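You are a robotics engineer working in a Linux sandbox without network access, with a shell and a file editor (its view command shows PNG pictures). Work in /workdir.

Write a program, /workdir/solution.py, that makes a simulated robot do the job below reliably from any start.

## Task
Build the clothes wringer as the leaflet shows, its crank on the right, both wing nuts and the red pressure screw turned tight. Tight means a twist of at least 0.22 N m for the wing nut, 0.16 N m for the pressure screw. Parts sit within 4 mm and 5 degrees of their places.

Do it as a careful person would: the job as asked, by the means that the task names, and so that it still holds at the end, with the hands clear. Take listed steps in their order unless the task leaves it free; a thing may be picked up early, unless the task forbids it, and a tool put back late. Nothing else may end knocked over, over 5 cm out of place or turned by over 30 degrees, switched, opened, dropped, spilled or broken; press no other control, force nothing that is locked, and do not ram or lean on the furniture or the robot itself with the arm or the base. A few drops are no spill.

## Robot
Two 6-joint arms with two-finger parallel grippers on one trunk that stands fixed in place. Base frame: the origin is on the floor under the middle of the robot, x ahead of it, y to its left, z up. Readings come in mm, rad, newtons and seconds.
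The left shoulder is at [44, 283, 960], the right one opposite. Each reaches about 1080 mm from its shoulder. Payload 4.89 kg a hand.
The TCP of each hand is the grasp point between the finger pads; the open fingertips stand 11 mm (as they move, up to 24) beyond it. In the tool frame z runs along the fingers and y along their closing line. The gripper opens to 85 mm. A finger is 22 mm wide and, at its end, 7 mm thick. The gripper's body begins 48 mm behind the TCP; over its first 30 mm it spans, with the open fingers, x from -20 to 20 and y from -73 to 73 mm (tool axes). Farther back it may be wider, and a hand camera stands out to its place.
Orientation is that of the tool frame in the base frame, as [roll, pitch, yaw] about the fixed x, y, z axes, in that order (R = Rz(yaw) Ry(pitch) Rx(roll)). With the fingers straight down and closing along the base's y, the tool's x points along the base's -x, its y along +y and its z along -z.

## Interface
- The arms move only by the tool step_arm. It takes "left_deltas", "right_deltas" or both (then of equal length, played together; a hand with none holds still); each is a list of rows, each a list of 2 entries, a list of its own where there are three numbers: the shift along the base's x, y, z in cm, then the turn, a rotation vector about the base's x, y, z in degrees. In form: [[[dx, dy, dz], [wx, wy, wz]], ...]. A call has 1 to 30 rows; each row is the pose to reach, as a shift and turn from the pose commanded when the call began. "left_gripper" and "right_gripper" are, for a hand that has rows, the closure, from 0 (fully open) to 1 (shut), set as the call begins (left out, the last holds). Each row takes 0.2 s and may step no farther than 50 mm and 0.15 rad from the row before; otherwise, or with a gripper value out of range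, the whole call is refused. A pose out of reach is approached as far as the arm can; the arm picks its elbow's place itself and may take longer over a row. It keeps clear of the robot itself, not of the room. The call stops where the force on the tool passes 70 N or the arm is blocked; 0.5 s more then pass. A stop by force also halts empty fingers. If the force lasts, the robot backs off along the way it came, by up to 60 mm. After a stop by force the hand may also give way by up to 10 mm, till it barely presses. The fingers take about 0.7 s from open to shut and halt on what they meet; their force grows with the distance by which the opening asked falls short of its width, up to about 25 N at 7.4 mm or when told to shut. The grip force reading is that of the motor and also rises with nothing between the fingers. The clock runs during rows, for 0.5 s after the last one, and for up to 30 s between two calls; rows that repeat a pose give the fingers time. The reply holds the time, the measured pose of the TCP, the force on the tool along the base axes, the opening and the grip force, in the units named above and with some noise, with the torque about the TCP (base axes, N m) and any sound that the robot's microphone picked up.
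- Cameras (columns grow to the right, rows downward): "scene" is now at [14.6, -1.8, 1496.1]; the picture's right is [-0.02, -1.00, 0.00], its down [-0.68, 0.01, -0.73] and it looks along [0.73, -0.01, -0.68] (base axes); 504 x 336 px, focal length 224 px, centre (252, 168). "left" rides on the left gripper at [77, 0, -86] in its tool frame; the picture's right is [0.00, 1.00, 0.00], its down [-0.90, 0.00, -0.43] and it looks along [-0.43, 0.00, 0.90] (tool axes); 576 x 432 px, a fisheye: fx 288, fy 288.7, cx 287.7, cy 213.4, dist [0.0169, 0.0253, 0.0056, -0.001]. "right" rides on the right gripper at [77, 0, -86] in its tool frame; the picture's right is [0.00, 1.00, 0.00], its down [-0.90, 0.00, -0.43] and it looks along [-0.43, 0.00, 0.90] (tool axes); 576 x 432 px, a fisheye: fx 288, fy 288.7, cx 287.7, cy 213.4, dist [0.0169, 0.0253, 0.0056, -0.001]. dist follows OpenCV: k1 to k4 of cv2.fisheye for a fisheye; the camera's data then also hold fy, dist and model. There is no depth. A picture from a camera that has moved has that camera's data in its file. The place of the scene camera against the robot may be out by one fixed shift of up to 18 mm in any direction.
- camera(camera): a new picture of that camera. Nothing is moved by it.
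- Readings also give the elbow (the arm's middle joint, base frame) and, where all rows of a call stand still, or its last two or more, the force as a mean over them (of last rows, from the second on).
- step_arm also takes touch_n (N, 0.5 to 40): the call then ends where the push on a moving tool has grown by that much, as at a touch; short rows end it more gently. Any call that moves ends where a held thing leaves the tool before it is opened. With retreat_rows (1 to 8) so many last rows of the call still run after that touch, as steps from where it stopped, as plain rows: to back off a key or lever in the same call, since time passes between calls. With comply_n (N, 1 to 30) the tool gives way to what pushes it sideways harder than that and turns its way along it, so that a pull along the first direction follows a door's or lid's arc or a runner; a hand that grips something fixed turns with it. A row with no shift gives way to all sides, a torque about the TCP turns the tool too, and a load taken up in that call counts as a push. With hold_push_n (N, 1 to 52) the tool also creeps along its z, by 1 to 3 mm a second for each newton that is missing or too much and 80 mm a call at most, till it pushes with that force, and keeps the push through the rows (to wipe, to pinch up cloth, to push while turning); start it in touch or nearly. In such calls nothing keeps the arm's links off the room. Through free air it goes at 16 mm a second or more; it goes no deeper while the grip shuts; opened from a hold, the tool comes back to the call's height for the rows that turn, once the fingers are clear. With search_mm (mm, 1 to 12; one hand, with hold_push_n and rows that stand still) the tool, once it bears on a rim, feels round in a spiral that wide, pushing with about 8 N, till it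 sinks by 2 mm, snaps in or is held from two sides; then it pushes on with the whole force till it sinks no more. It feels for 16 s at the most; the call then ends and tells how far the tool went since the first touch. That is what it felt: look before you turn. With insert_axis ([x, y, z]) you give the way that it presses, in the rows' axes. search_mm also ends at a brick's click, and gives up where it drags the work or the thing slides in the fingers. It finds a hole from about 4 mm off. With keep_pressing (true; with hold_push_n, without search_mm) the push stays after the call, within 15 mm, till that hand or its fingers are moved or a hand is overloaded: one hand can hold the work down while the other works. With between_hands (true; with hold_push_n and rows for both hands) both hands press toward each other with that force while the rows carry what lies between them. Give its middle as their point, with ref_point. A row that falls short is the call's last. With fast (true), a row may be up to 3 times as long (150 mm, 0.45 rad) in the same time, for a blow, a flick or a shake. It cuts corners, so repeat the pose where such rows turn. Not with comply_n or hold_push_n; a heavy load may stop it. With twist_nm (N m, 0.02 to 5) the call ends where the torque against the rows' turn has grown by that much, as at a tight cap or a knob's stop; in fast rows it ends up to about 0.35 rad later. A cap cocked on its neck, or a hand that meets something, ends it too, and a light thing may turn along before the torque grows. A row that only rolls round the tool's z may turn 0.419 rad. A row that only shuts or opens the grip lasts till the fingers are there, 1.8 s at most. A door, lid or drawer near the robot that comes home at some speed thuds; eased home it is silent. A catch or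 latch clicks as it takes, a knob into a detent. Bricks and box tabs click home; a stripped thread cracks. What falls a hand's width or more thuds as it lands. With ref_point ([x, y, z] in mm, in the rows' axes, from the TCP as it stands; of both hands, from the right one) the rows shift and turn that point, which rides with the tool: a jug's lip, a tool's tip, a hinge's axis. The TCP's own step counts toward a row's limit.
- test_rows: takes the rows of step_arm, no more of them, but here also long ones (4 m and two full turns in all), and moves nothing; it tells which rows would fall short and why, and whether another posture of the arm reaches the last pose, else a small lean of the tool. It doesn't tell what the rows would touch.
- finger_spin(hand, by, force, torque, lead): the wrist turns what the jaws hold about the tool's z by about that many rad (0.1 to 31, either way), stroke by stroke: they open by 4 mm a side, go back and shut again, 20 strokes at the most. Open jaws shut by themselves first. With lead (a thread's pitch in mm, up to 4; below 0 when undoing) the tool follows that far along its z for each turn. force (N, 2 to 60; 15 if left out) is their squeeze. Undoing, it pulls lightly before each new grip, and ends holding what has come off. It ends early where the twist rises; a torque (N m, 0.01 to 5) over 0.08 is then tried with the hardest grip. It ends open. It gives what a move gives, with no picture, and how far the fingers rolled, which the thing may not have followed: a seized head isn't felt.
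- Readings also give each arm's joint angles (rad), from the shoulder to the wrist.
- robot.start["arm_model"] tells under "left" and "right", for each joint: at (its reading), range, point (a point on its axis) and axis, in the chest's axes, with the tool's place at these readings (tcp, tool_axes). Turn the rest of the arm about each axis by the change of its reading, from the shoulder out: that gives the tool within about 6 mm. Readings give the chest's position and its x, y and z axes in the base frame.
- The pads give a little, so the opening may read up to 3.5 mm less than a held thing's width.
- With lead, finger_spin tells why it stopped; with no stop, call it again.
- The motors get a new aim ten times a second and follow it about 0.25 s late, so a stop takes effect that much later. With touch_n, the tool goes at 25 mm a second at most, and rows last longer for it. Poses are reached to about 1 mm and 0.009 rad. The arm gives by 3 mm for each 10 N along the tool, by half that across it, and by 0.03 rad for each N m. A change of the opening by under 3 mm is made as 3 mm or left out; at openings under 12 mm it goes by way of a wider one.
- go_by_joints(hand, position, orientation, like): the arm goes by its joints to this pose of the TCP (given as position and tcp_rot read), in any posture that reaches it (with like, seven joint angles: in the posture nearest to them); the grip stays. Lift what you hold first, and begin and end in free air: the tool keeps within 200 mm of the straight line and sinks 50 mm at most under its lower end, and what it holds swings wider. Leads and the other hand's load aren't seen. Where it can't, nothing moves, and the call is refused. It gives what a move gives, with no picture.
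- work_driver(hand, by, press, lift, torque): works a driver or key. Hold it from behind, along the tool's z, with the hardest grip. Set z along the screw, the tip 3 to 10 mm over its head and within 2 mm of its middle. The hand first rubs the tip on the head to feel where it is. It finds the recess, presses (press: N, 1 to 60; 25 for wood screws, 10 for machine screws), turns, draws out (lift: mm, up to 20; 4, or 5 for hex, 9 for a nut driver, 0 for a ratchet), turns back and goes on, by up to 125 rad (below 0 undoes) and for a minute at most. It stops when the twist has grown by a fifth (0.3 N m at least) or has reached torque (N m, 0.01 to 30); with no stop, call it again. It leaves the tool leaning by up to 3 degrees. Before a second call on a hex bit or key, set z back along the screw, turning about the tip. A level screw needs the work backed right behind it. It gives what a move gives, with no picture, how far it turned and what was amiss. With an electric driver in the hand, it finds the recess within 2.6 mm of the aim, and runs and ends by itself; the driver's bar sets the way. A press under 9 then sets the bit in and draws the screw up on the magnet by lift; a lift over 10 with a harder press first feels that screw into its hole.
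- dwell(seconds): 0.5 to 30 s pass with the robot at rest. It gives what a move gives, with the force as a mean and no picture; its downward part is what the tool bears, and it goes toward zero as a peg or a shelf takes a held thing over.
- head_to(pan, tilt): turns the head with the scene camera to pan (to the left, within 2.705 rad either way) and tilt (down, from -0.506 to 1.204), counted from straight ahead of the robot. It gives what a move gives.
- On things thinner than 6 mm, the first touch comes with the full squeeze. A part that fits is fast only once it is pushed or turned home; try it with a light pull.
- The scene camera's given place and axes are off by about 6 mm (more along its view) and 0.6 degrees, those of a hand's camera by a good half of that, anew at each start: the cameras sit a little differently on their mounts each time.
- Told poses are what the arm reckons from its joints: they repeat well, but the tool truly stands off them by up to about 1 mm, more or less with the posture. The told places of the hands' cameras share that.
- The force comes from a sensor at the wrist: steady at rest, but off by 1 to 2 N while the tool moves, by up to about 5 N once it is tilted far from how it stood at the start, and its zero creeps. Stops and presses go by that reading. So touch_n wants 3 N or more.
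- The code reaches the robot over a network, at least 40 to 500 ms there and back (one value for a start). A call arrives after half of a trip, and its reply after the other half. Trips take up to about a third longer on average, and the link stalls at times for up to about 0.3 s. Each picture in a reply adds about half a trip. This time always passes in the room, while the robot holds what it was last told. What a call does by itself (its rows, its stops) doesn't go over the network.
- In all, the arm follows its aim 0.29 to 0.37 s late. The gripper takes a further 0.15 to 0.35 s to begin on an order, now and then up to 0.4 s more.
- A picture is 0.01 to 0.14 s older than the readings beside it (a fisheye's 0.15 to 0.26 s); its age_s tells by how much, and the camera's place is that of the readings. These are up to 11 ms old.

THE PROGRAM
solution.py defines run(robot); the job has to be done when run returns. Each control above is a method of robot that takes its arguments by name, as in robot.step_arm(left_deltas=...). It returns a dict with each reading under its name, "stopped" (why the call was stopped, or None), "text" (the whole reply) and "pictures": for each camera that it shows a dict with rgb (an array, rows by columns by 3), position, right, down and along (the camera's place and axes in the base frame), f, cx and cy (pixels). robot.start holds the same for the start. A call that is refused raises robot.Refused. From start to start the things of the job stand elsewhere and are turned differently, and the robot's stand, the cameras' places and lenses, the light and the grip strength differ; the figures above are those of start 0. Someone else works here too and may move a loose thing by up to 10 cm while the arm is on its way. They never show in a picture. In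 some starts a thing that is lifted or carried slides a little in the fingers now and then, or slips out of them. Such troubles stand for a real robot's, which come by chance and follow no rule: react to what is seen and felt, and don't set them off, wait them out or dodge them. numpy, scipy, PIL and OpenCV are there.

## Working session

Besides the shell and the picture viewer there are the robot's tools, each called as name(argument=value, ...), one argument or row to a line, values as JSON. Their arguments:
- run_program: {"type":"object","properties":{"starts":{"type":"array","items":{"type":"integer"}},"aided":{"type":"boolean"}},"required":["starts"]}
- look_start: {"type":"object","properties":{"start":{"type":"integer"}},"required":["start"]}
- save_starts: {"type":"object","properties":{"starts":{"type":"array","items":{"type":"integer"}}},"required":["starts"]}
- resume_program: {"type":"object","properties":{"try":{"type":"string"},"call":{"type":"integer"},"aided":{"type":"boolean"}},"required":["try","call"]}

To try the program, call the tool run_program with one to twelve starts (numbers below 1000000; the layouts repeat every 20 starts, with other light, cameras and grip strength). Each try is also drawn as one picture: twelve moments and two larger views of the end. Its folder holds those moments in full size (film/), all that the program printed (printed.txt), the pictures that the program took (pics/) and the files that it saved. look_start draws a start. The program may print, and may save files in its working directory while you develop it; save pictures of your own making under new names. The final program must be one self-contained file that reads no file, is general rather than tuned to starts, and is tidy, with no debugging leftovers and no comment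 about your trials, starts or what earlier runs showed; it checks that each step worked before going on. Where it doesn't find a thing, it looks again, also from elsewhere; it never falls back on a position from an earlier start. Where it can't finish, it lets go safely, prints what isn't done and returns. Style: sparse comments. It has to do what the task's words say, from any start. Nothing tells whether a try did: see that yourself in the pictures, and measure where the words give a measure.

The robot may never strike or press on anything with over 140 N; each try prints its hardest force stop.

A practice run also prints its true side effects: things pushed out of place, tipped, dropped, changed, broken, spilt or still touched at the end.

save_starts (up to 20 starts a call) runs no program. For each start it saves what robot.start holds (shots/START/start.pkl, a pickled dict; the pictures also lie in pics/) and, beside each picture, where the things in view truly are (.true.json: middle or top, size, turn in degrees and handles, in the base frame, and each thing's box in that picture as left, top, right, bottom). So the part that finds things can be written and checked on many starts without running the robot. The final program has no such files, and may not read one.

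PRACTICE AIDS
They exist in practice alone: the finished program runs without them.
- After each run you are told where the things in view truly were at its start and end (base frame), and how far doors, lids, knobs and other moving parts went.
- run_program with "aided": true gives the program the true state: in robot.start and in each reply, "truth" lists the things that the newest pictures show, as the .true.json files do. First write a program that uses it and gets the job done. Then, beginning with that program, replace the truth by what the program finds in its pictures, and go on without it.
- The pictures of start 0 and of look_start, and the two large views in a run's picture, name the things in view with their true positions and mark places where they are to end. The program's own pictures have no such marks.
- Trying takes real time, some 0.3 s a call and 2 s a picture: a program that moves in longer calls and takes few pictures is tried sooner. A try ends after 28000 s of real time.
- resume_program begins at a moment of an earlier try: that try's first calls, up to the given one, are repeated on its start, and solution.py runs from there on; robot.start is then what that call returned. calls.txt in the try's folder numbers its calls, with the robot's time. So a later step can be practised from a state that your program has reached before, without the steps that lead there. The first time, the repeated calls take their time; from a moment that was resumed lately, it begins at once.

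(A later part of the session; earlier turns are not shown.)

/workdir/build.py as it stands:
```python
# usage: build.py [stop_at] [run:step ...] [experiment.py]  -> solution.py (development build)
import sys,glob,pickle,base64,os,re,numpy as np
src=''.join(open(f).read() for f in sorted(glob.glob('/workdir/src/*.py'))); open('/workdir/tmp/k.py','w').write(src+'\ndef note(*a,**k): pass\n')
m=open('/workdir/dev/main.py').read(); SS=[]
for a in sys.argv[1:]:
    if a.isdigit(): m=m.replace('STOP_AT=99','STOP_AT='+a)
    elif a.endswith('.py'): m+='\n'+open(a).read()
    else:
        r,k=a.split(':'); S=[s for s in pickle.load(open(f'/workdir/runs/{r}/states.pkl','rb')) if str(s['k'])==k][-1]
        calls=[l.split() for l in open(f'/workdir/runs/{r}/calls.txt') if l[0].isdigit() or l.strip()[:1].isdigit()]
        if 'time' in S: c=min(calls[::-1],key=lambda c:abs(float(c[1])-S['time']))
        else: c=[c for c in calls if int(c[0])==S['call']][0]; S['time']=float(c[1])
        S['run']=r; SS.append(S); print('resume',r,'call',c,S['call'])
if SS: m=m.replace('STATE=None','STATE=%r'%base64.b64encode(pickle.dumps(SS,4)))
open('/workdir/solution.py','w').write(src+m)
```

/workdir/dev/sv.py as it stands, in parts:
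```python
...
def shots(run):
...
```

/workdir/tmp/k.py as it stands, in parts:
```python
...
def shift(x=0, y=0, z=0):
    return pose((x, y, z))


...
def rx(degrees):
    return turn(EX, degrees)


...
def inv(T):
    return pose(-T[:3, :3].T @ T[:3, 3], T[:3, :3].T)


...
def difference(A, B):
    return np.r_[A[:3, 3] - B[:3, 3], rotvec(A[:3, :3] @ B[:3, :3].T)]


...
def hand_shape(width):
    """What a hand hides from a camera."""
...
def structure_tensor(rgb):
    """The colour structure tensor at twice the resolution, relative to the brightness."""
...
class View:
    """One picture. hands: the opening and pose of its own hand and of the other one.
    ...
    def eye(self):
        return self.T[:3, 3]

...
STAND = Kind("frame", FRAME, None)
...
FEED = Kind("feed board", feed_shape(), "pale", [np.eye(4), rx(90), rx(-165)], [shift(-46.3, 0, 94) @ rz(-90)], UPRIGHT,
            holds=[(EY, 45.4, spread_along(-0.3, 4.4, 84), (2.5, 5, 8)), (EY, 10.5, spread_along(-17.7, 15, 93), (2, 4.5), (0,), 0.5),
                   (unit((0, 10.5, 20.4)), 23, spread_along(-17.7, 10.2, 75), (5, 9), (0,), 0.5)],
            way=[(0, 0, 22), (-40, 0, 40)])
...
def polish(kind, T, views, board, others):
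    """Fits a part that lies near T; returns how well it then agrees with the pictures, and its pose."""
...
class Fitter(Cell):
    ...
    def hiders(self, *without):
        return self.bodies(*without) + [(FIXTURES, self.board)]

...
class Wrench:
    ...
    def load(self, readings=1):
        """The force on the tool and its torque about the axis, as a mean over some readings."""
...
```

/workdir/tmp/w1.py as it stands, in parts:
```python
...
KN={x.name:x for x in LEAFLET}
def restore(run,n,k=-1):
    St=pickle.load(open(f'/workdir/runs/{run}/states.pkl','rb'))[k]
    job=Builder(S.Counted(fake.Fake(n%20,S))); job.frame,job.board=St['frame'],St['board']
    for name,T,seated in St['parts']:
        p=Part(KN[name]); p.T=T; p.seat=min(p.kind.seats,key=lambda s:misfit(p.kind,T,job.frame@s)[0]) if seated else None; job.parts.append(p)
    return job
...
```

```bash
cd /workdir && ls runs | grep 024; cat dev/main.py; cat dev/sb.sh; cat dev/tl.py; cat mk.sh
```

```text
024_start42
024_start43
024_start44
024_start45
024_start46
024_start47
024_start49
024_start50
024_start53
024_start56
024_start57
024_start59


import pickle,time,traceback,base64
STATE=None
STOP_AT=99
TRUTH={};LAST={};NOW=[None];LOG=[];SHOTS=[];CALLS=[0,0.0]
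def fmt(x):
    if isinstance(x,(float,np.floating)): return '%.2f'%x
    if isinstance(x,np.ndarray) and x.shape==(6,): x=x*[1,1,1,57.3,57.3,57.3]
    if isinstance(x,(np.ndarray,tuple,list)): return '('+' '.join('%.1f'%v if isinstance(v,(float,np.floating)) else str(v) for v in x)+')'
    return str(x)
SHAPES={id(k.shape):k.name for k in LEAFLET+[STAND]}
def note(*a,views=(),bodies=()):
    line='%d %.0fs '%tuple(CALLS)+' '.join(map(fmt,a))
    if views:
        line+=' #%d'%len(SHOTS)
        SHOTS.append(dict(views=[{k:(cv2.imencode('.jpg',x,[1,93])[1] if k=='rgb' else [(None,T) for _,T in x] if k=='blockers' else x) for k,x in vars(v).items() if k not in('tensor','flow','clear','colours')} for v in views],bodies=[(SHAPES[id(b.shape)],b.T) for b in bodies]))
    if a[0] in('setback','stock','wings'): line+=' T'+' '.join('%d:(%.0f %.0f %.0f)/%s'%(k[0],*place(inv(NOW[1].board),k[1]),v) for n,d in TRUTH.items() if NOW[0] and NOW[0].split()[-1] in n and (NOW[0][:4] in n or 'bearing' not in n) for k,v in d.items())
    LOG.append(line)
    open('log.txt','w').write('\n'.join(LOG)+'\n')
def rel(t):
    F=LAST['wringer frame'][1]; d=place(rz(-F['yaw']-90),np.subtract(t['centre'],F['centre'])); return '(%.0f %.0f %.0f)/%.0f/%s'%(d[0],d[1],t['centre'][2],(t['yaw']-F['yaw']+90)%180-90,t['tilt'])
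def snapshot(job,k):
    if k>3 and 'crank roller' in LAST: note('crank',LAST['crank roller'][0],rel(LAST['crank roller'][1]),'plain',rel(LAST['plain roller'][1]) if k>4 else '')
    return dict(k=k,call=CALLS[0],time=CALLS[1],frame=job.frame,board=job.board,mounts=[a.mount for a in job.arms],parts=[(p.kind.name,p.T,None if p.seat is None else [s is p.seat for s in p.kind.seats].index(True)+1) for p in job.parts])
class Counted:
    def __init__(s,robot): s.r=robot; s.start=robot.start; s.Refused=robot.Refused
    def __getattr__(s,name):
        def call(**k):
            CALLS[0]+=1; r=getattr(s.r,name)(**k); CALLS[1]=float(r.get('time',CALLS[1])); s.last=r
            if r.get('stopped') and 'as much as' not in r['stopped'] or 'sound' in r['text'].lower() or 'heard' in r['text'].lower(): note('  reply',name,r.get('stopped'),[l for l in r['text'].split('\n') if 'sound' in l.lower() or 'heard' in l.lower()])
            for t in r.get('truth') or []: LAST[t['name']]=(CALLS[0],t)
            for t in r.get('truth') or []: TRUTH.setdefault(t['name'],{}); TRUTH[t['name']]={k:v for k,v in TRUTH[t['name']].items() if k[0]==CALLS[0]}; TRUTH[t['name']][CALLS[0],tuple(t['centre'])]=t.get('yaw')
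            return r
        return call
def run(robot):
    job=Builder(Counted(robot)); states=[]; steps=[(kind,seat) for kind in LEAFLET for seat in kind.seats]; k=0
    try:
        if STATE:
            S=min(pickle.loads(base64.b64decode(STATE)),key=lambda S:abs(S['time']-robot.start['time'])); job.S=S; KN={x.name:x for x in LEAFLET}; job.frame,job.board,k=S['frame'],S['board'],S['k']; CALLS[0]=S['call']
            for a,m in zip(job.arms,S['mounts']): a.mount=m
            for name,T,seated in S['parts']:
                p=Part(KN[name]); p.T=T; p.seat=min(p.kind.seats,key=lambda s:misfit(p.kind,T,job.frame@s)[0]) if seated else None; job.parts.append(p)
        else: job.persist(job.survey)
        while True:
            states.append(snapshot(job,k))
            if k>=min(len(steps),STOP_AT): break
            note('=== step',k,steps[k][0].name); NOW[:]=steps[k][0].name,job; job.persist(job.advance,*steps[k]); k+=1
        if 'experiment' in globals(): experiment(job)
    except Exception as e:
        note('FAILED',traceback.format_exc()[-700:] if not isinstance(e,Setback) else str(e)); print(LOG[-1][-300:])
    try: job.persist(job.stand_back)
    except Exception: note('FAILED back',traceback.format_exc()[-500:])
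    if LAST:
        with suppress(Exception): print('END',*[t['name'][:4]+rel(t) for t in job.robot.camera(camera='scene')['truth'] if t['name'].split()[-1] in ' '.join(x.name for x in LEAFLET).split() and 'parts' not in t['name']])
    print('reached step',k,'time',CALLS[1],'setbacks',sum('setback' in l for l in LOG))
    pickle.dump(states,open('states.pkl','wb')); pickle.dump(SHOTS,open('shots.pkl','wb'))
#!/bin/bash
# sb.sh batch start.. : setbacks and oddities
b=$1; shift
for s in "$@"; do echo "== $s"; grep -E "setback|FAILED|lost|stock|anew|reply|short|no room" runs/${b}_start$s/log.txt | grep -v "torque grew\|push on\|asked\|left the tool" | sed -e 's/; the commanded pose is now the measured one//' -e 's/reply step_arm//' -e 's/-0\.0/0/g' -e 's/ T[0-9]*:/ T/' | cut -c1-${W:-125} | head -${N:-24}; done
import sys,re
run,a,b=sys.argv[1],int(sys.argv[2]),int(sys.argv[3]); out=''
for l in open(f'/workdir/runs/{run}/log.txt'):
    w=l.split()
    if len(w)<3 or not w[0].isdigit() or not a<=int(w[0])<=b: continue
    v=re.findall(r'-?\d+\.?\d*',' '.join(w[3:])); f=lambda x:'%.0f'%float(x); t=lambda x:'%.0f'%(100*float(x))
    if w[2]=='shut': out+='\n%s w%s(%s)%s'%(w[0],v[0][:4],','.join(map(f,v[1:4])),t(v[4]))
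    elif w[2]=='turn': out+=' %s%s(%s)%s'%('T' if w[3]=='True' else 't',f(v[0]),','.join(map(f,v[1:4])),t(v[4]))
    elif w[2]=='probe': out+=' P%s'%t(v[0])
    elif w[2]!='loads': out+='\n'+l.strip()[:100]
print(out.replace('-0,','0,').replace('-0)','0)'))
python3 /workdir/build.py "$@"
```

```bash
cd /workdir && for s in 44 57 46 47 50 59 42 43 49 53 56; do echo "== $s"; f=$(ls -d runs/024*start$s)/log.txt; awk '/plan feed/{p=1} p' $f | grep -E "plan|leg|descend|confirm|setback|no room" | cut -c1-170 | head -24; done
```

```text
== 44
1892 4462s plan feed board hand (3.5 right 12.5)
1903 4480s plan feed board board (10.7 right 12.6)
1912 4506s plan feed board hand (3.6 right 1.1)
1923 4524s plan feed board hand (1.6 right 2.3)
1939 4552s plan feed board seat (0.1 left 62.8)
1953 4575s   leg True (0.0 -0.3 18.1) (-0.8 -0.3 0.6)
1954 4577s   leg True (0.5 -0.2 18.1) (-0.4 -0.4 -0.1)
1955 4579s   leg True (0.2 -1.0 2.2) (0.2 -0.4 0.9)
1955 4579s descend 1.01
1960 4584s confirm 0.58 533.22 (3.4 5.5) (0.9 1.3 3.2 0.1 -5.5 -0.0) #123
== 57
1245 2803s plan feed board hand (3.3 right 0.4)
1256 2823s plan feed board hand (1.7 right 0.9)
1272 2856s plan feed board seat (0.1 left 61.6)
1286 2879s   leg True (0.0 -0.2 19.3) (-0.4 0.1 2.3)
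1287 2880s   leg True (0.0 0.0 17.7) (-0.4 0.4 0.2)
1288 2882s   leg True (0.1 -0.2 15.8) (-1.2 -0.4 -0.5)
1289 2883s   leg True (-0.8 -1.0 7.9) (-0.8 -0.5 0.2)
1290 2885s   leg True (-0.4 -1.6 3.0) (-0.8 -0.9 1.7)
1291 2887s   leg False (-0.5 -1.6 2.9) (-1.3 0.2 6.5)
1292 2889s   leg False (-0.6 -1.6 2.6) (-1.7 0.6 11.2)
1293 2891s   leg False (-0.6 -1.6 2.5) (2.3 -0.8 13.9)
1294 2892s   leg False (-0.9 -1.7 2.7) (-0.5 0.2 17.5)
1295 2894s   leg True (-0.9 -1.7 2.7) (-0.6 -0.8 1.5)
1296 2896s   leg False (-1.0 -1.7 2.7) (-0.2 -0.2 6.6)
1297 2898s   leg False (-1.0 -1.7 2.6) (-0.2 0.1 12.0)
1298 2900s   leg False (-1.1 -1.7 2.6) (-0.3 0.4 15.4)
1299 2902s   leg True (-1.1 -1.7 2.6) (-1.5 -0.4 2.3)
1300 2904s   leg True (-1.1 -1.7 2.6) (-0.7 -0.3 1.8)
1300 2904s descend 1.94
1305 2908s confirm 0.43 513.00 (5.2 2.3) (3.6 1.4 -3.8 1.1 -2.0 -0.3) #92
1332 2997s plan feed board aside None
1332 2997s setback there is no way to take the feed board T1332:(-50 1 115)/-90.0 1332:(-61 -0 15)/-90.0
1363 3122s plan feed board aside None
1363 3122s setback there is no way to take the feed board T1363:(-50 1 115)/-90.0 1363:(-61 -0 15)/-90.0
== 46
1268 2877s plan feed board hand (3.0 right 0.3)
1279 2897s plan feed board hand (1.7 right 0.4)
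1295 2927s plan feed board seat (0.0 left 60.4)
1309 2953s   leg False (-0.4 -0.6 0.9) (0.1 0.5 2.2)
1309 2953s descend -0.49
1314 2958s confirm 0.56 522.71 (2.6 3.0) (-2.8 0.6 -1.2 -0.3 3.0 0.4) #91
== 47
1729 3713s plan feed board hand (3.0 right 0.6)
1740 3732s plan feed board hand (1.7 right 0.6)
1756 3761s plan feed board seat (0.0 left 60.6)
1770 3787s   leg False (-0.4 -1.3 1.2) (0.4 0.2 2.5)
1770 3787s descend -0.43
1775 3792s confirm 0.61 535.92 (1.1 0.6) (-0.7 -0.2 -0.9 -0.0 0.6 0.2) #119
== 50
1572 3149s plan feed board hand (3.3 right 12.4)
1583 3169s plan feed board hand (2.6 right 12.5)
1584 3171s setback the part slipped out of the fingers T1584:(-157 -454 -2)/-18.0 1567:(-60 -1 15)/-89.0
1603 3213s plan feed board hand (2.8 right 5.5)
1614 3231s plan feed board hand (1.9 right 6.3)
1630 3259s plan feed board seat (0.6 left 55.0)
1645 3290s   leg True (-0.1 -0.2 2.4) (-0.6 -0.1 1.5)
1646 3292s   leg False (-0.1 -0.2 2.4) (-0.4 0.1 4.7)
1647 3294s   leg False (-0.2 -0.2 2.3) (-0.4 0.2 9.4)
1648 3296s   leg False (-0.2 -0.2 2.3) (-0.5 0.4 12.7)
1649 3298s   leg False (-0.2 -0.2 2.2) (-0.6 0.6 16.2)
1650 3299s   leg False (-0.2 -0.2 2.1) (-0.4 1.0 19.8)
1650 3299s descend 1.09
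1655 3304s confirm 0.62 557.68 (2.9 0.4) (-0.7 0.4 2.8 -0.0 0.4 -0.0) #96
== 59
1661 3292s plan feed board hand (2.6 right 3.4)
1672 3310s plan feed board hand (0.7 right 3.3)
1688 3344s plan feed board seat (0.1 left 61.9)
1702 3369s   leg True (0.1 0.5 15.9) (-0.2 0.7 -0.2)
1703 3371s   leg False (0.1 0.5 1.3) (0.1 0.1 2.7)
1703 3371s descend -0.49
1708 3376s confirm 0.58 539.58 (0.7 0.8) (0.1 -0.5 -0.4 -0.1 0.7 -0.1) #87
== 42
1325 2974s plan feed board hand (3.5 right 17.0)
1336 2993s plan feed board hand (0.8 right 16.9)
1352 3024s plan feed board seat (0.1 left 59.3)
1366 3049s   leg True (-0.3 0.2 2.5) (-0.5 -0.3 2.0)
1367 3051s   leg False (-0.3 0.2 2.5) (-0.3 0.1 5.5)
1368 3053s   leg True (-0.5 0.2 2.4) (0.0 -0.5 1.9)
1369 3055s   leg False (-0.6 0.2 2.4) (-0.3 -0.1 6.2)
1370 3057s   leg True (-0.7 0.2 2.4) (0.1 -0.3 2.5)
1371 3059s   leg False (-0.8 0.2 2.3) (-0.2 0.1 6.2)
1372 3061s   leg True (-0.9 0.6 2.7) (-0.1 -0.6 2.4)
1373 3063s   leg True (-1.0 0.6 2.6) (-0.1 -0.5 2.5)
1373 3063s descend 1.85
1378 3068s confirm 0.59 544.39 (0.9 0.3) (-0.9 0.0 -0.5 -0.0 0.3 -0.1) #100
== 43
1296 2829s plan feed board hand (3.1 right 0.6)
1307 2851s plan feed board hand (0.6 right 1.2)
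1323 2878s plan feed board seat (0.1 left 62.3)
1337 2904s   leg True (0.2 0.1 1.7) (-0.3 -0.1 1.7)
1337 2904s descend 0.57
1342 2909s confirm 0.62 549.24 (1.8 0.3) (-0.5 0.5 1.6 0.1 0.2 -0.2) #90
== 49
1107 2814s plan feed board hand (3.1 right 0.4)
1118 2838s plan feed board hand (0.7 right 0.6)
1119 2841s setback the part slipped out of the fingers T1119:(-127 -270 13)/-26.0 1119:(-61 0 14)/-90.0
1138 2890s plan feed board hand (2.9 right 2.5)
1149 2917s plan feed board hand (0.7 right 2.4)
1165 2949s plan feed board seat (0.0 left 60.7)
1190 3017s   leg False (0.4 -0.6 2.4) (0.2 -3.1 2.4)
1191 3019s   leg True (0.4 -0.6 2.0) (0.6 -0.6 1.8)
1191 3019s descend 0.27
1196 3024s confirm 0.56 547.22 (0.9 0.2) (-0.2 0.7 -0.5 0.0 0.2 -0.0) #89
== 53
1381 3050s plan feed board hand (3.7 right 20.3)
1392 3068s plan feed board hand (1.7 right 20.5)
1393 3073s setback there is no free way for the arm T1393:(-161 90 112)/-61.0 1393:(-61 -0 15)/-90.0
1396 3082s plan feed board hand (1.7 right 0.2)
1397 3087s setback there is no free way for the arm T1397:(-160 90 112)/-60.0 1397:(-61 -0 15)/-90.0
1400 3097s plan feed board hand (1.7 right 0.1)
1416 3131s plan feed board seat (0.1 left 61.5)
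1430 3156s   leg True (0.1 -0.2 1.3) (0.6 0.0 2.1)
1430 3156s descend 0.23
1435 3160s confirm 0.50 508.67 (1.0 1.3) (-1.2 0.4 0.1 -0.1 1.3 0.3) #89
== 56
1473 3195s plan feed board hand (3.4 left 15.1)
1485 3222s plan feed board hand (0.9 left 15.3)
1502 3257s plan feed board seat (0.0 right 57.1)
1516 3282s   leg True (0.3 -0.2 2.2) (0.5 -0.2 1.0)
1516 3282s descend 0.32
1521 3287s confirm 0.59 558.27 (3.0 0.4) (-0.8 0.4 2.9 0.1 0.4 -0.0) #100
```

```bash
cd /workdir && cat > tmp/y1.py <<'E'
import re,glob,numpy as np,collections
D=collections.defaultdict(list)
for f in sorted(glob.glob('runs/024_start*/log.txt')):
    kind=None;first=True
    for l in open(f):
        if '=== step' in l: kind=' '.join(l.split()[5:])
        if ' plan ' in l: arm=l.split()[-2] if 'None' not in l else ''; lean=l.split()[-1][:-1]
        if ' leg ' in l:
            v=[float(x) for x in re.findall(r'-?\d+\.\d+',l)]
            if first: D[kind].append('%s%s%s(%.1f,%.1f,%.0f|%.0f,%.0f)'%(f[14:16],arm[0],'T' if 'True' in l else '',*v[:5]))
            first=False
        if 'descend' in l: first=True
for k,v in D.items(): print(k,' '.join(v).replace('-0,','0,').replace('-0)','0)'))
E
python3 tmp/y1.py; sed -n 1,60p src/d_kin.py
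```

```text
drip pan 42lT(0.4,0.2,2|1,0) 43l(0.4,-0.4,1|0,0) 44r(0.2,-0.1,1|2,1) 45r(-0.2,-0.1,2|0,0) 46lT(0.0,0.1,3|0,0) 47lT(-0.3,0.3,3|1,0) 49l(0.3,0.2,0|1,1) 50l(-0.1,0.2,1|0,0) 53lT(0.4,-0.1,2|0,0) 56lT(0.6,0.1,4|0,1) 57l(0.0,0.0,-0|0,0) 59lT(1.3,0.2,2|1,0)
wooden bearing 42lT(-0.3,0.4,105|0,0) 42l(-0.8,0.2,80|0,0) 43r(-0.3,0.0,79|0,1) 43l(-0.2,0.1,80|0,0) 44lT(0.2,0.1,96|2,0) 44rT(-0.3,0.1,107|0,0) 45rT(-0.2,-0.1,105|0,0) 45rT(0.4,0.1,88|0,0) 46rT(0.0,-0.4,90|-1,0) 46r(0.3,0.1,80|0,0) 46lT(-0.3,-0.1,105|0,0) 46l(-0.4,-0.1,80|0,0) 47lT(-0.2,0.2,106|0,0) 47lT(-0.4,0.4,104|0,0) 47lT(0.0,0.3,109|0,0) 47lT(0.6,0.1,106|1,0) 47lT(-0.4,-1.0,108|1,-2) 47lT(0.3,0.2,110|0,0) 47lT(-0.2,0.7,103|0,0) 47lT(0.4,0.0,97|0,0) 47lT(0.2,0.0,107|0,0) 47lT(0.0,0.9,102|0,1) 47lT(-0.1,-0.5,106|0,0) 47lT(0.6,0.2,108|0,0) 47lT(0.1,-0.2,89|0,0) 47lT(-0.2,-0.1,104|0,0) 47lT(-0.7,0.2,104|0,0) 49l(0.1,-0.2,80|1,0) 49rT(0.6,1.0,104|0,0) 50l(0.6,0.1,80|1,0) 50r(0.5,0.2,79|0,0) 53rT(-0.4,-0.1,105|0,0) 53rT(0.0,0.1,106|-1,0) 56lT(-0.1,0.0,106|0,1) 56lT(-0.6,0.2,105|1,-1) 56rT(-0.4,-0.3,104|0,1) 56rT(-0.2,-0.6,108|0,0) 57rT(0.2,-0.1,102|3,1) 57l(0.2,0.1,80|0,0) 59rT(-0.1,0.3,105|0,0) 59l(-0.1,-0.6,80|0,0)
crank roller 42r(-0.2,0.1,67|0,0) 43l(0.0,0.5,68|0,0) 44r(-0.7,0.4,67|-1,0) 45r(0.7,-0.5,67|0,0) 46r(0.6,0.0,67|0,0) 47r(-0.2,-0.3,67|-1,0) 49r(0.1,-0.3,67|0,0) 50r(-0.3,-0.7,68|0,0) 53r(-0.3,0.0,67|0,0) 56l(-0.6,-0.5,69|1,0) 57r(-0.4,0.2,67|0,0) 59r(-0.3,0.5,68|1,0)
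plain roller 42l(-0.5,0.0,29|0,0) 43l(0.0,0.8,29|0,0) 44l(-0.5,-0.1,30|0,0) 46l(0.3,0.1,30|0,0) 47l(-0.3,-0.1,30|0,0) 49l(-0.4,0.3,29|0,0) 50l(-0.2,-0.2,30|1,0) 53l(-0.2,0.2,30|0,0) 56l(0.4,0.3,30|0,0) 57r(0.4,0.3,29|0,0) 59l(-0.7,0.3,29|0,0)
brass bearing 42lT(0.5,0.1,59|0,0) 42lT(0.1,0.2,32|0,0) 43l(0.5,0.0,31|0,0) 43rT(-0.7,-0.1,58|0,0) 44l(0.0,-0.1,31|0,0) 44rT(0.8,-0.2,33|0,0) 46r(0.0,0.4,31|0,0) 46r(0.3,0.0,32|0,1) 47lT(0.8,0.0,36|0,0) 47lT(0.1,0.3,40|0,0) 47lT(-0.6,0.1,58|0,0) 47lT(0.0,0.0,62|-1,0) 47lT(0.9,0.2,49|3,-1) 47lT(-0.1,0.2,59|-2,0) 49l(0.0,0.0,31|0,0) 49rT(0.6,-0.9,58|1,-1) 50l(0.6,-0.1,32|2,0) 50l(-0.6,-0.1,31|0,0) 53lT(0.1,0.0,58|-1,0) 53rT(-0.1,-0.3,50|0,0) 53rT(0.3,0.0,36|0,0) 56l(-0.3,0.6,32|-1,0) 56rT(0.2,0.3,45|0,0) 56rT(0.0,-0.2,35|0,0) 57lT(-0.9,-0.1,58|0,0) 57rT(0.3,-0.3,51|1,0) 59l(0.1,0.1,31|0,0) 59rT(0.1,0.1,44|1,0) 59rT(0.8,-0.4,46|0,0) 59rT(-0.6,-0.3,59|0,0) 59rT(0.5,0.0,59|2,0)
leaf spring 42l(0.3,0.4,1|0,-1) 43r(0.6,-0.7,1|0,0) 44r(-0.2,0.6,1|1,1) 46r(-0.1,0.0,1|0,0) 47l(0.3,-0.2,0|0,0) 49r(0.2,0.1,1|0,1) 50l(-0.4,0.6,0|0,0) 53rT(-0.2,0.3,2|0,0) 56r(0.1,0.6,1|-1,0) 57r(0.0,-0.2,0|1,0) 59r(0.3,-0.3,1|1,1)
top bar 42lT(0.0,-0.3,2|-1,-1) 43lT(0.4,0.0,2|0,0) 44rT(0.2,0.3,2|0,0) 46lT(-0.1,0.2,2|1,0) 47lT(-0.8,-0.1,34|0,0) 49lT(-0.1,-0.1,1|0,-1) 50lT(0.1,0.0,3|0,0) 53rT(0.1,0.5,2|1,0) 56lT(0.1,-0.3,2|0,0) 57rT(0.3,0.6,2|1,0) 59lT(-0.1,-0.2,2|0,0)
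wing nut 42l(0.1,0.1,1|0,0) 42lT(0.4,0.2,5|1,0) 43rT(0.0,-0.2,5|-1,0) 43l(0.1,-0.4,-0|0,0) 44lT(-0.3,0.2,0|-1,-1) 44rT(0.0,0.2,4|0,1) 46rT(-0.7,-0.2,5|0,0) 46r(0.0,-0.7,-0|0,-1) 47l(-0.1,0.1,-1|0,0) 47rT(0.6,0.3,-0|1,0) 49rT(-0.8,-0.4,4|-1,0) 49r(-0.1,0.8,0|-1,2) 50lT(-0.5,-0.3,5|0,0) 50r(0.2,-0.9,-0|1,-2) 53lT(-0.9,0.4,4|0,0) 53rT(0.2,-0.2,4|0,1) 56lT(0.2,-0.1,7|0,-1) 56lT(-0.2,0.2,6|1,0) 56l(0.0,0.1,1|0,1) 57rT(-0.2,-0.2,6|0,0) 57rT(0.0,-0.9,-1|1,-1) 59l(0.0,0.0,0|0,0) 59rT(0.2,-0.4,-1|1,-1)
pressure screw 42rT(0.2,0.5,1|0,0) 43r(-0.3,0.1,1|0,1) 44lT(0.0,0.5,-0|-1,0) 46l(-0.1,-0.4,1|0,0) 47rT(-0.1,0.7,4|0,-1) 49l(-0.3,0.1,0|-1,1) 50lT(-0.4,0.2,0|0,0) 53r(0.0,0.0,-0|1,0) 56lT(0.2,-0.1,1|0,1) 57lT(0.2,-0.7,2|0,0) 59rT(0.0,0.4,1|0,0)
feed board 42lT(-0.3,0.2,2|0,0) 43lT(0.2,0.1,2|0,0) 44lT(0.0,-0.3,18|-1,0) 46l(-0.4,-0.6,1|0,0) 47l(-0.4,-1.3,1|0,0) 49l(0.4,-0.6,2|0,-3) 50lT(-0.1,-0.2,2|-1,0) 53lT(0.1,-0.2,1|1,0) 56rT(0.3,-0.2,2|0,0) 57lT(0.0,-0.2,19|0,0) 59lT(0.1,0.5,16|0,1)


# ---------------------------------------------------------------- kinematics, collisions and paths

UPPER_ARM, FOREARM, WRIST_SIDE, WRIST_LINK, HAND = 425.0, 392.0, 134.0, 100.0, 242.0
JOINT_LOW = np.array([-1.5, -1.2, 0.25, -1.0, 0.3, -2.95])
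JOINT_HIGH = np.array([1.5, 1.85, 2.7, 4.6, 2.84, 2.95])
LEVERS = np.array([900, 900, 600, 350, 300, 150])
DOWN = np.diag([-1.0, 1, -1, 1])
LENS = np.array([77.0, 0, -86])
SIGHT = unit([-0.43, 0, 0.9])
RANDOM = np.random.default_rng(0)

# Spheres over the links: weights of (root, elbow, wrist, bend, head, link axis, sideways axis), and the radius.
LINK_SPHERES = np.array(
    [(0, 0, 0, 1, 0, k, 0, 48) for k in (-20, 10, 40, 70)]
    + [(0, 0, 1, 0, 0, 0, k, 50) for k in (-100, -70, -40, -10, 20)]
    + [(0, -0.05, 1.05, 0, 0, 0, k, 52) for k in (-30, 0)]
    + [(0, k, 1 - k, 0, 0, 0, 0, 50 + 16 * k) for k in np.linspace(0.1, 1, 10)]
    + [(k, 1 - k, 0, 0, 0, 0, -138, 68) for k in np.linspace(0, 0.75, 6)])


def dot(a, b):
    return (a * b).sum(-1)


class Linkage:
    """One arm in its elbow-up posture; side is 1 on the left and -1 on the right."""

    def __init__(self, side, root):
        self.side, self.root = side, root

    def chain(self, qs):
        """The tool poses and link spheres for rows of joint angles."""
        s, q = self.side, np.reshape(qs, (-1, 6)).T[..., None]
        out, across = np.cos(q[0]) * EX - s * np.sin(q[0]) * EY, s * np.sin(q[0]) * EX + np.cos(q[0]) * EY
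        way = lambda angle: np.sin(angle) * out + np.cos(angle) * EZ
        elbow = self.root + UPPER_ARM * way(q[1])
        wrist = elbow + FOREARM * way(q[1] + q[2])
        link = way(q[1] + q[2] - q[3] + np.pi / 2)
        z = np.sin(q[4]) * np.cross(across, link) - s * np.cos(q[4]) * across
        x = -np.cos(q[5]) * link + s * np.sin(q[5]) * np.cross(z, link)
        bend = wrist - s * WRIST_SIDE * across
        head = bend + WRIST_LINK * link
        tools = np.tile(np.eye(4), (len(z), 1, 1))
        tools[:, :3] = np.stack([x, np.cross(z, x), z, head + HAND * z], 2)
        centres = LINK_SPHERES[:, :7] @ np.stack([self.root + 0 * z, elbow, wrist, bend, head, link, s * across], 1)
        return tools, np.dstack([centres, np.tile(LINK_SPHERES[:, 7], (len(z), 1))])

    def spheres(self, qs, hand):
        tools, links = self.chain(qs)
        return np.concatenate([carried(tools, hand), links], 1)

    def joints(self, tools, slack=0.0):
        """The joint angles for tool poses; NaN where one is out of reach."""
        s, tools = self.side, np.asarray(tools)
        x, z = tools[..., :3, 0], tools[..., :3, 2]
        head = tools[..., :3, 3] - HAND * z - self.root
        radius2 = head[..., 0] ** 2 + head[..., 1] ** 2 - WRIST_SIDE ** 2
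        azimuth = np.arctan2(head[..., 1], head[..., 0]) + s * np.arctan2(WRIST_SIDE, np.sqrt(np.abs(radius2)))
```

```bash
cd /workdir && cat dev/sv.py; cat tmp/w1.py; cat tmp/w8.py | head -30; cat src/c_vision.py
```

```text
# sv.py run shot[:c] ...  overlay of logged fits (":c" crops round the part)
import sys; sys.path[:0]=['/workdir/dev']
from ds import *; import dv,tool
KN={k.name:k for k in LEAFLET+[STAND]}
def shots(run):
    S=pickle.load(open(f'/workdir/runs/{run}/shots.pkl','rb'))
    for s in S:
        vs=[]
        for d in s['views']:
            v=View.__new__(View); vars(v).update(d); v.rgb=cv2.imdecode(d['rgb'],1); v.colours=None; v.tensor=structure_tensor(v.rgb)
            v.blockers=[(hand_shape(round(v.width) if k==0 else 85),T) for k,(_,T) in enumerate(d['blockers'])]; vs.append(v)
        s['views']=vs; s['bodies']=[(KN[n].shape,T) for n,T in s['bodies']]
    return S
def full(v,items,sc=1.0):
    im=tool.gam(cv2.resize(v.rgb[...,::-1],None,fx=sc,fy=sc,interpolation=cv2.INTER_CUBIC))
    for sh,T in items:
        for p in v.edges_of(sh,T,[o for o in items if o[1] is not T])[2]: cv2.circle(im,tuple(np.round(((p+.5)*sc-.5)*16).astype(int)),10,(255,0,255),-1,cv2.LINE_AA,4)
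    return im
if __name__=='__main__':
    S=shots(sys.argv[1]); ims=[]
    for a in sys.argv[2:]:
        k,*o=a.split(':'); s=S[int(k)]
        for v in s['views']: ims.append(dv.overlay(v,s['bodies'],300,pad=30,dots='n' not in o[0]) if o else full(v,s['bodies'],0.9))
    cv2.imwrite('/workdir/tmp/a.png',tool.grid(ims,3 if max(i.shape[1] for i in ims)>400 else 5))
import sys,glob,json,pickle; sys.path[:0]=['/workdir/dev','/workdir/tmp','/workdir']
import numpy as np, fake, solution as S
from solution import *
CAM=pose(LENS,np.c_[[0,1,0],unit([-0.9,0,-0.43]),unit([-0.43,0,0.9])])
KN={x.name:x for x in LEAFLET}
def restore(run,n,k=-1):
    St=pickle.load(open(f'/workdir/runs/{run}/states.pkl','rb'))[k]
    job=Builder(S.Counted(fake.Fake(n%20,S))); job.frame,job.board=St['frame'],St['board']
    for name,T,seated in St['parts']:
        p=Part(KN[name]); p.T=T; p.seat=min(p.kind.seats,key=lambda s:misfit(p.kind,T,job.frame@s)[0]) if seated else None; job.parts.append(p)
    return job
def last_tool(run,name,upto=1e9):
    f=[f for f in sorted(glob.glob(f'/workdir/runs/{run}/pics/*_{name}.json')) if int(f.split('/')[-1].split('_')[0])<=upto][-1]; p=json.load(open(f))
    return pose(p['position'],np.c_[p['right'],p['down'],p['along']])@inv(CAM)
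if __name__=='__main__':
  for n,w in ((45,64),(46,50),(57,50)):
    run=f'023_start{n}'; job=restore(run,n)
    for a in job.arms:
        a.T=last_tool(run,a.name); a.q=a.linkage.joints(a.T,0.3); a.width=85 if a.name=='left' else w
    for a in job.arms:
        sp=a.linkage.spheres(a.q,a.hand())
        print(n,a.name,np.round(place(inv(job.frame),a.T[:3,3])),np.round(a.q,2),[round(float(clearance(sp,[o],30)[0]),1) for o in job.surroundings(a)], job.path_to(a,a.home) is not None)
from w1 import *
import time
run='023_start42'; job=restore(run,42,10); sh=pickle.load(open(f'/workdir/runs/{run}/shots.pkl','rb'))
p=job.parts[10] if job.parts[9].seated else job.parts[9]
print([ (q.kind.name[:4],np.round(place(inv(job.board),q.middle))) for q in job.parts if not q.seated])
for k in (55,63,67,71,73):
    p.T=sh[k]['bodies'][0][1]; print(k,np.round((inv(job.board)@p.T)[:3],2).tolist(),'sunk %.1f'%sunken(NUT,p.T,job.board))
    p.T=shift(z=np.clip(sunken(NUT,p.T,job.board),0,4))@p.T
    P=Planner(job,p); good=[(s.cost,s) for v in P.starts.values() for s in v if np.isfinite(s.cost)]
    print(len(P.starts),len(good),sorted({(s.grasp.width,round(slope(s.grasp.T[:3,2],-EZ))) for _,s in good}))
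    t=time.time(); how,pl=P.plan(NUT.seats[1]); print(how,pl.cost,time.time()-t)
# ---------------------------------------------------------------- pictures and model fitting

MOUNT_PLAY = (3, 3, 5, 0.006, 0.006, 0.006)


def structure_tensor(rgb):
    """The colour structure tensor at twice the resolution, relative to the brightness."""
    enlarged = lambda plane: cv2.GaussianBlur(cv2.resize(np.float32(plane), None, fx=2, fy=2, interpolation=cv2.INTER_CUBIC), (0, 0), 1.1)
    light, sums = 0.4 * cv2.blur(enlarged(rgb.mean(2)), (9, 9)) + 50, [0, 0, 0]
    for plane in map(enlarged, cv2.split(rgb)):
        gx, gy = (cv2.Sobel(plane, -1, *k, scale=25) / light for k in ((1, 0), (0, 1)))
        sums = [total + product for total, product in zip(sums, (gx * gx, gx * gy, gy * gy))]
    return np.dstack([np.int16(np.clip(total / 3, -3e4, 3e4)) for total in sums])


class View:
    """One picture. hands: the opening and pose of its own hand and of the other one.
    play: how far its camera may stand off its reckoned place, rest (mm, rad)."""

    def __init__(self, picture, name, mount, hands):
        axes = np.c_[picture["right"], picture["down"], picture["along"]]
        self.T = self.rest = pose(picture["position"], Rotation.from_matrix(axes).as_matrix()) @ mount
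        self.name, self.play, (self.width, self.tool) = name, (0.25, 0.0006), hands[0]
        self.blockers = [(hand_shape(round(width)), T) for width, T in hands]
        self.focal = np.array([picture["f"], picture.get("fy", picture["f"])])
        self.centre = np.array([picture["cx"], picture["cy"]]) - 0.5
        self.lens = picture.get("dist")
        self.rgb = np.ascontiguousarray(picture["rgb"], np.uint8)
        self.size, self.colours, self.tensor = np.array(self.rgb.shape[1::-1]), None, structure_tensor(self.rgb)

    def but(self, **changes):
        twin = copy.copy(self)
        vars(twin).update(changes)
        return twin

    @property
    def eye(self):
        return self.T[:3, 3]

    def bent(self, angle):
        k, a2 = self.lens, angle * angle
        return 1 + a2 * (k[0] + a2 * (k[1] + a2 * (k[2] + a2 * k[3])))

    def project(self, points):
        p = (points - self.eye) @ self.T[:3, :3]
        if self.lens is None:
            scale = 1 / np.maximum(p[..., 2], 1)
        else:
            r = np.hypot(p[..., 0], p[..., 1]) + 1e-9
            angle = np.minimum(np.arctan2(r, p[..., 2]), 1.5)
            scale = angle * self.bent(angle) / r
        return p[..., :2] * scale[..., None] * self.focal + self.centre

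    def rays(self, pixels):
        xy = (np.asarray(pixels, float) - self.centre) / self.focal
        z = np.ones(xy.shape[:-1] + (1,))
        if self.lens is not None:
            angle = r = np.linalg.norm(xy, axis=-1, keepdims=True) + 1e-9
            for _ in range(8):
                angle = r / self.bent(angle)
            xy, z = xy * np.sin(angle) / r, np.cos(angle)
        return unit(np.concatenate([xy, z], -1) @ self.T[:3, :3].T)

    def on_level(self, pixels, z):
        rays = self.rays(pixels)
        return self.eye + rays * (z - self.eye[2]) / np.minimum(rays[..., 2:], -1e-3)

    def inside(self, pixels, margin=4):
        framed = np.all((pixels > margin) & (pixels < self.size - 1 - margin), -1)
        return framed & (np.linalg.norm(pixels - self.centre, axis=-1) < 0.56 * self.size[0])

    def open_to(self, points, others=()):
        """Which points are in the picture and not hidden by the hands or by the other bodies."""
        free = self.inside(self.project(points))
        for shape, T in self.blockers + list(others):
            if free.any():
                back = inv(T)
                free[free] = ~shape.blocks(place(back, self.eye), place(back, points[free]))
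        return free

    @cached_property
    def flow(self):
        """The blurred direction of the edges, as cosine and sine of the doubled angle."""
        xx, xy, yy = cv2.split(np.float32(cv2.resize(self.tensor, self.size, interpolation=cv2.INTER_AREA)))
        return cv2.GaussianBlur(np.dstack([xx - yy, 2 * xy]) / (xx + yy + 80)[..., None], (0, 0), 1.2)

    @cached_property
    def clear(self):
        """A mask, at a quarter of the resolution, of the pixels that no hand covers."""
        rows, columns = np.mgrid[2:self.size[1]:4, 2:self.size[0]:4]
        free = self.open_to(self.eye + 330 * self.rays(np.c_[columns.ravel(), rows.ravel()]))
        return cv2.erode(np.float32(free).reshape(rows.shape), None)

    def tints(self, board):
        """Red against green, green against blue and brightness, all relative to the parts board."""
        logs = np.log(cv2.GaussianBlur(np.float32(self.rgb), (0, 0), 0.8) + 6)
        spots = place(board, box(np.linspace(-215, 95, 24), np.linspace(-380, 380, 50), [0]))
        pixels = self.project(spots[self.open_to(spots, [(FRAME, board)])])
        if len(pixels) < 20:
            return None
        tints = logs @ np.float32([[1, 0, 0.33], [-1, 1, 0.33], [0, -1, 0.33]])
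        return tints - np.median(sample(tints, pixels), 0)

    def edge_strength(self, pixels, normals):
        xx, xy, yy = np.moveaxis(sample(self.tensor, 2 * pixels + 0.5), -1, 0)
        across = xx * normals[..., 0] ** 2 + 2 * xy * normals[..., 0] * normals[..., 1] + yy * normals[..., 1] ** 2
        return np.sqrt(np.maximum(across - 1.5 * (xx + yy - across), 0))

    def edges_of(self, shape, T, others=()):
        """The visible edge points of a body: their index, place, pixel and normal in the picture."""
        index = shape.seen_edges(place(inv(T), self.eye))
        points = place(T, shape.points[index])
        free = self.open_to(points, others)
        index, points = index[free], points[free]
        pixels = self.project(points)
        run = self.project(points + 0.5 * shape.tangents[index] @ T[:3, :3].T) - pixels
        length = np.linalg.norm(run, axis=1)
        keep = length > 0.3 * 0.5 * self.focal[0] / np.linalg.norm(points - self.eye, axis=1)
        normals = run[keep, ::-1] * (1, -1) / length[keep, None]
        return index[keep], points[keep], pixels[keep], normals


def sample(image, pixels):
    flat = pixels.reshape(-1, 2).astype(np.float32)
    padded = np.pad(flat, ((0, -len(flat) % 256 + 256), (0, 0))).reshape(-1, 256, 2)
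    values = cv2.remap(image, padded, None, cv2.INTER_LINEAR, borderMode=cv2.BORDER_REPLICATE)
    return np.float32(values).reshape(len(padded) * 256, -1)[:len(flat)].reshape(pixels.shape[:-1] + image.shape[2:])


def find_edges(view, pixels, normals, reach):
    """For each point, the offset along its normal to the likeliest edge, and that edge's weight."""
    steps = np.arange(-reach - 0.5, reach + 0.6, 0.5)
    g = view.edge_strength(pixels[:, None] + steps[:, None] * normals[:, None], normals[:, None])
    before, here, after = g[:, :-2], g[:, 1:-1], g[:, 2:]
    merit = (here >= before) * (here > after) * here / (here + 12) * np.exp(-(steps[1:-1] / reach) ** 2)
    best = (np.arange(len(g)), merit.argmax(1))
    a, b, c = before[best], here[best], after[best]
    offsets = steps[1:-1][best[1]] + 0.25 * (a - c) / np.minimum(a - 2 * b + c, -1e-6)
    found = merit[best] > 0
    return np.where(found, offsets, 0), found * b * b / (b * b + 25)


class Body:
    """A shape being fitted. spread: how far it may lie from T (three shifts, three turns), reckoned at the pose about."""

    def __init__(self, shape, T, spread, about=None, views=None, weights=1.0):
        self.shape, self.T, self.prior, self.views, self.shares = shape, T, T, views, shape.shares * weights
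        about = shift(*T[:3, 3]) if about is None else about
        lever = np.eye(6)
        lever[:3, 3:] = np.cross(np.eye(3), about[:3, 3] - T[:3, 3]).T
        self.stiffness = np.kron(np.eye(2), about[:3, :3]).T @ lever / np.array(spread, float)[:, None]
        self.support, self.count, self.doubt = 0.0, 0.0, np.full(6, np.inf)


def fit(bodies, views, others=(), reaches=(5, 3, 2, 1.5), mounts=False):
    """Moves the bodies, and within their play the cameras, until the model's edges lie on the pictures' edges."""
    names = sorted({v.name for v in views}) if mounts else []
    count = 6 * (len(bodies) + len(views) + len(names))
    block = lambda k: slice(6 * k, 6 * k + 6)
    lead, x = 6 * len(bodies), np.zeros(count)
    x[lead:lead + 6 * len(views)] = np.ravel([difference(inv(v.rest) @ v.T, np.eye(4)) for v in views])
    stiff = 1 / np.r_[np.repeat([v.play for v in views], 3), MOUNT_PLAY * len(names)]
    for reach in np.repeat(reaches, 2):
        rows, misses, weights, owners = [], [], [], []
        for j, view in enumerate(views):
            shown = [b for b in bodies if b.views is None or view in b.views]
            for body in shown:
                i = bodies.index(body)
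                around = [(b.shape, b.T) for b in shown if b is not body] + list(others)
                index, points, pixels, normals = view.edges_of(body.shape, body.T, around)
                if not len(index):
                    continue
                offsets, weight = find_edges(view, pixels, normals, reach)
                g = np.stack([((view.project(points + 0.1 * e) - pixels) * normals).sum(1) for e in np.eye(3)], 1) / 0.1
                J = np.zeros((len(index), count))
                J[:, block(i)] = np.c_[g, np.cross(points - body.T[:3, 3], g)]
                R = view.T[:3, :3]
                J[:, block(len(bodies) + j)] = -np.c_[g @ R, np.cross(points - view.eye, g) @ R]
                if mounts:
                    J[:, block(len(bodies) + len(views) + names.index(view.name))] = J[:, block(len(bodies) + j)]
                share = body.shares[index]
                rows.append(J)
                misses.append(offsets)
                weights.append(weight * share)
                owners.append(np.c_[np.full(len(index), i), share])
        if not rows:
            break
        J, miss, weight, owner = np.vstack(rows), np.concatenate(misses), np.concatenate(weights), np.vstack(owners)
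        H0, pull = np.zeros((count, count)), np.zeros(count)
        H0[lead:, lead:], pull[lead:] = np.diag(stiff ** 2), -stiff ** 2 * x[lead:]
        for i, body in enumerate(bodies):
            H0[block(i), block(i)] = body.stiffness.T @ body.stiffness
            pull[block(i)] = H0[block(i), block(i)] @ difference(body.prior, body.T)
        d = np.zeros(count)
        for scale in (reach, reach / 2, reach / 3, reach / 3):
            w = weight / (1 + ((miss - J @ d) / scale) ** 2) ** 2
            H = (J.T * w) @ J + H0
            d = np.linalg.solve(H, J.T @ (w * miss) + pull)
        x += d
        doubt = np.sqrt(np.diag(np.linalg.inv(H)))
        for i, body in enumerate(bodies):
            mine = owner[:, 0] == i
            body.T, body.doubt, body.count = nudged(body.T, d[block(i)]), doubt[block(i)], owner[mine, 1].sum()
            body.support = (weight * np.exp(-((miss - J @ d) / 0.9) ** 2))[mine].sum() / max(body.count, 1)
        for j, view in enumerate(views):
            own = x[block(len(bodies) + j)]
            if mounts:
                own = own + x[block(len(bodies) + len(views) + names.index(view.name))]
            view.T = view.rest @ nudged(np.eye(4), own)
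    return {name: nudged(np.eye(4), x[block(len(bodies) + len(views) + k)]) for k, name in enumerate(names)}
```

```bash
cd /workdir && export OMP_NUM_THREADS=1 OPENBLAS_NUM_THREADS=1 && cat > tmp/y2.py <<'E'
from w1 import *
import sv,time
sv.KN=KN|{'frame':STAND}; sv.View=View
for n in (44,57,46,50,56,42):
    run=f'024_start{n}'; job=restore(run,n,12); part=job.parts[-1]
    k=int([l for l in open(f'runs/{run}/log.txt') if ' confirm ' in l][-1].split('#')[-1])
    Sx=pickle.load(open(f'/workdir/runs/{run}/shots.pkl','rb'))[k]; views=[]
    for d in Sx['views']:
        v=View.__new__(View); vars(v).update(d); v.rgb=cv2.imdecode(d['rgb'],1); v.colours=None; v.tensor=structure_tensor(v.rgb)
        v.blockers=[(hand_shape(round(v.width) if k==0 else 85),T) for k,(_,T) in enumerate(d['blockers'])]; views.append(v)
    seat=job.frame@FEED.seats[0]; others=job.hiders(part)
    out=[]
    for roll,up in ((0,0),(8,3),(15,6),(25,10)):
        T=seat@shift(0,4.3,up)@rx(roll)@shift(0,-4.3,0)
        s,T=polish(FEED,T,views,job.board,others)
        d=difference(inv(seat)@T,np.eye(4)); out.append('%.2f (y%.1f z%.1f r%.1f p%.1f)'%(s,d[1],d[2],*np.degrees(d[3:5])))
    print(n,*out)
E
cd tmp && sed -i 's/^import sv,time/import time/; /^sv.KN/d' y2.py && cd .. && PYTHONPATH=tmp python3 tmp/y2.py
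```

```text
Traceback (most recent call last):
  File "/workdir/tmp/y2.py", line 1, in <module>
    from w1 import *
  File "/workdir/tmp/w1.py", line 2, in <module>
    import numpy as np, fake, solution as S
  File "/workdir/solution.py", line 7, in <module>
    import cv2
ModuleNotFoundError: No module named 'cv2'
```

```bash
cd /workdir && export OMP_NUM_THREADS=1 OPENBLAS_NUM_THREADS=1 && python3 tmp/y2.py
```

```text
44 0.81 (y-2.7 z2.4 r-0.6 p0.6) 1.25 (y0.7 z7.8 r15.2 p-0.0) 1.25 (y0.7 z7.8 r15.2 p-0.0) 1.18 (y2.8 z4.4 r24.9 p-0.1)
57 0.66 (y3.8 z-2.9 r2.8 p1.0) 1.02 (y-1.2 z7.0 r19.0 p0.6) 1.31 (y0.1 z9.0 r25.7 p0.1) 1.31 (y0.1 z9.0 r25.7 p0.1)
46 1.18 (y-2.4 z0.1 r-2.9 p-0.3) 1.18 (y-2.4 z0.1 r-2.9 p-0.3) 0.78 (y3.4 z4.0 r16.0 p-0.1) 0.87 (y-0.3 z8.1 r29.9 p-0.1)
50 1.27 (y-1.1 z0.8 r-0.7 p0.0) 1.27 (y-1.1 z0.8 r-0.7 p0.0) 0.90 (y2.4 z0.1 r11.1 p-2.3) 0.92 (y3.4 z5.1 r25.8 p-0.6)
56 1.16 (y-0.3 z1.2 r-0.7 p0.1) 0.91 (y1.5 z0.5 r5.5 p-1.2) 0.78 (y4.7 z4.7 r24.2 p0.7) 0.79 (y3.5 z5.3 r24.1 p-0.1)
42 1.20 (y-1.2 z-0.0 r-0.3 p-0.1) 1.08 (y0.1 z1.5 r5.2 p-0.2) 1.08 (y0.1 z1.5 r5.2 p-0.2) 0.90 (y2.2 z6.8 r29.0 p0.1)
```

```bash
cd /workdir && awk '/=== step 0/{p=1} /=== step 1 /{p=0} p' runs/024_start42/log.txt | cut -c1-190 | sed 's/-0\.0/0/g' | head -60
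```

```text
28 57s === step 0 drip pan
33 99s close drip pan 1.51 (0.6 1.4) (-83.8 350.5 -2.5) 0.53
33 99s plan drip pan seat (1.1 left 15.1)
35 106s pregrasp 0.59 106.64 (-0.3 -0.5 -2.8 0.4 -0.3 0.2) #0
41 117s grip 58.00 57.50 (-0.6 0.4 0.2)
43 118s measure 0.63 77.42 (0.3 -0.8 -0.1 0.9 -0.2 0.3) (0.8 0.3 0.5) #1
44 120s plan drip pan seat (0.9 left 15.0)
48 130s measure 0.51 215.16 (1.3 0.7 0.3 -2.2 0.7 -0.7) (0.2 1.1 0.3) 0.47 787.12 (1.0 -0.2 0.0 0.0 0.0 -0.1) #2
48 130s frame 0.48 1278.78 (0.8 0.1 0.5 0.0 0 -0.2)
52 138s setback the part met something over its seat T52:(-47 -46 105)/88.0
57 158s plan drip pan seat (0.9 left 0.4)
61 168s measure 0.38 215.20 (4.5 0.1 -1.1 1.5 17.3 0.6) (0.2 0.6 0.3) 0.49 731.74 (1.1 -0.2 0.7 0 -0.1 0.1) #3
61 168s frame 0.50 1199.43 (1.4 0.0 0.1 0.0 0 0.4)
61 168s no room
62 170s plan drip pan seat (3.9 left 14.3)
67 182s measure 0.57 224.31 (-3.2 -0.2 0.9 1.5 -1.2 0.1) (0.2 0.4 0.3) 0.48 672.36 (0.1 -0.5 -0.9 0 0 0.1) #4
67 182s frame 0.51 1218.12 (1.0 0 -0.1 0.0 0.0 0.2)
71 191s setback the part met something over its seat T71:(-43 46 102)/-83.0
76 203s plan drip pan board (1.2 left 0.4)
89 227s close drip pan 1.14 (33.8 0.7) (-147.4 348.3 -1.5) 0.11
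89 227s plan drip pan seat (1.1 left 14.9)
91 235s pregrasp 0.60 104.63 (-0.1 -0.3 -0.1 0 -1.9 -0.4) #5
97 245s grip 58.00 57.50 (0.4 0.3 -0.2)
99 247s measure 0.57 75.41 (-2.9 0.1 -1.5 0.1 -3.2 -0.1) (0.4 0.3 0.5) #6
100 248s plan drip pan seat (0.9 left 14.9)
104 258s measure 0.60 213.13 (-0.4 -0.6 0.7 -0.7 3.1 0) (0.2 0.7 0.3) 0.48 762.21 (0.9 -0.6 0.2 0 0.1 -0.1) #7
104 258s frame 0.50 1270.82 (0.6 0 0.1 0 0.2 -0.1)
108 266s setback the part met something over its seat T108:(-48 -20 96)/88.0
113 287s plan drip pan seat (0.6 left 0.3)
117 296s measure 0.59 210.14 (4.5 0.0 0.7 2.7 16.9 0.9) (0.2 0.5 0.3) 0.49 712.10 (1.1 -0.3 0.2 0 -0.1 0.1) #8
117 296s frame 0.51 1169.00 (1.3 -0.2 -0.1 0.0 0 0.3)
117 296s no room
118 299s plan drip pan seat (3.0 left 15.5)
123 312s measure 0.59 223.25 (-0.4 0 1.0 0.1 0 -0.1) (0.2 0.5 0.2) 0.47 662.63 (0.1 -0.4 -0.4 0 0.0 0.1) #9
123 312s frame 0.50 1225.47 (1.6 -0.2 -0.6 0.0 0.1 0.2)
126 320s setback the part met something over its seat T126:(-38 17 93)/-83.0
131 332s plan drip pan board (1.2 left 0.1)
146 358s close drip pan 1.47 (17.2 0.5) (-130.6 348.3 -1.8) 0.29
146 358s plan drip pan seat (1.1 left 15.2)
148 366s pregrasp 0.73 104.63 (-0.9 -0.1 0.3 0.1 -2.1 -0.2) #10
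154 376s grip 58.00 57.50 (0.4 0.4 1.3)
156 377s measure 0.84 73.39 (-0.5 0.0 2.9 -0.1 -0.3 -0.2) (0.3 0.3 0.5) #11
157 379s plan drip pan seat (0.3 left 15.2)
161 389s measure 0.68 216.15 (-0.1 -0.5 -3.1 -0.4 0.2 0.1) (0.2 0.2 0.3) 0.48 773.07 (1.2 -0.7 0.3 0 0 -0.1) #12
161 389s frame 0.50 1289.56 (0.5 -0.1 0.1 0 0.1 0)
167 402s measure 0.63 379.78 (0.9 -0.1 0.1 -0.3 -0.1 0) (0.2 0.2 0.3) 0.51 924.56 (0.4 -0.4 0.6 0.0 0.0 0.1) #13
171 409s   leg True (0.4 0.2 2.1) (0.6 0.1 2.3)
171 409s descend 0.51
175 414s confirm 0.82 256.93 (1.9 0.2) (1.1 -0.6 -1.5 0 -0.1 -0.2) #14
```

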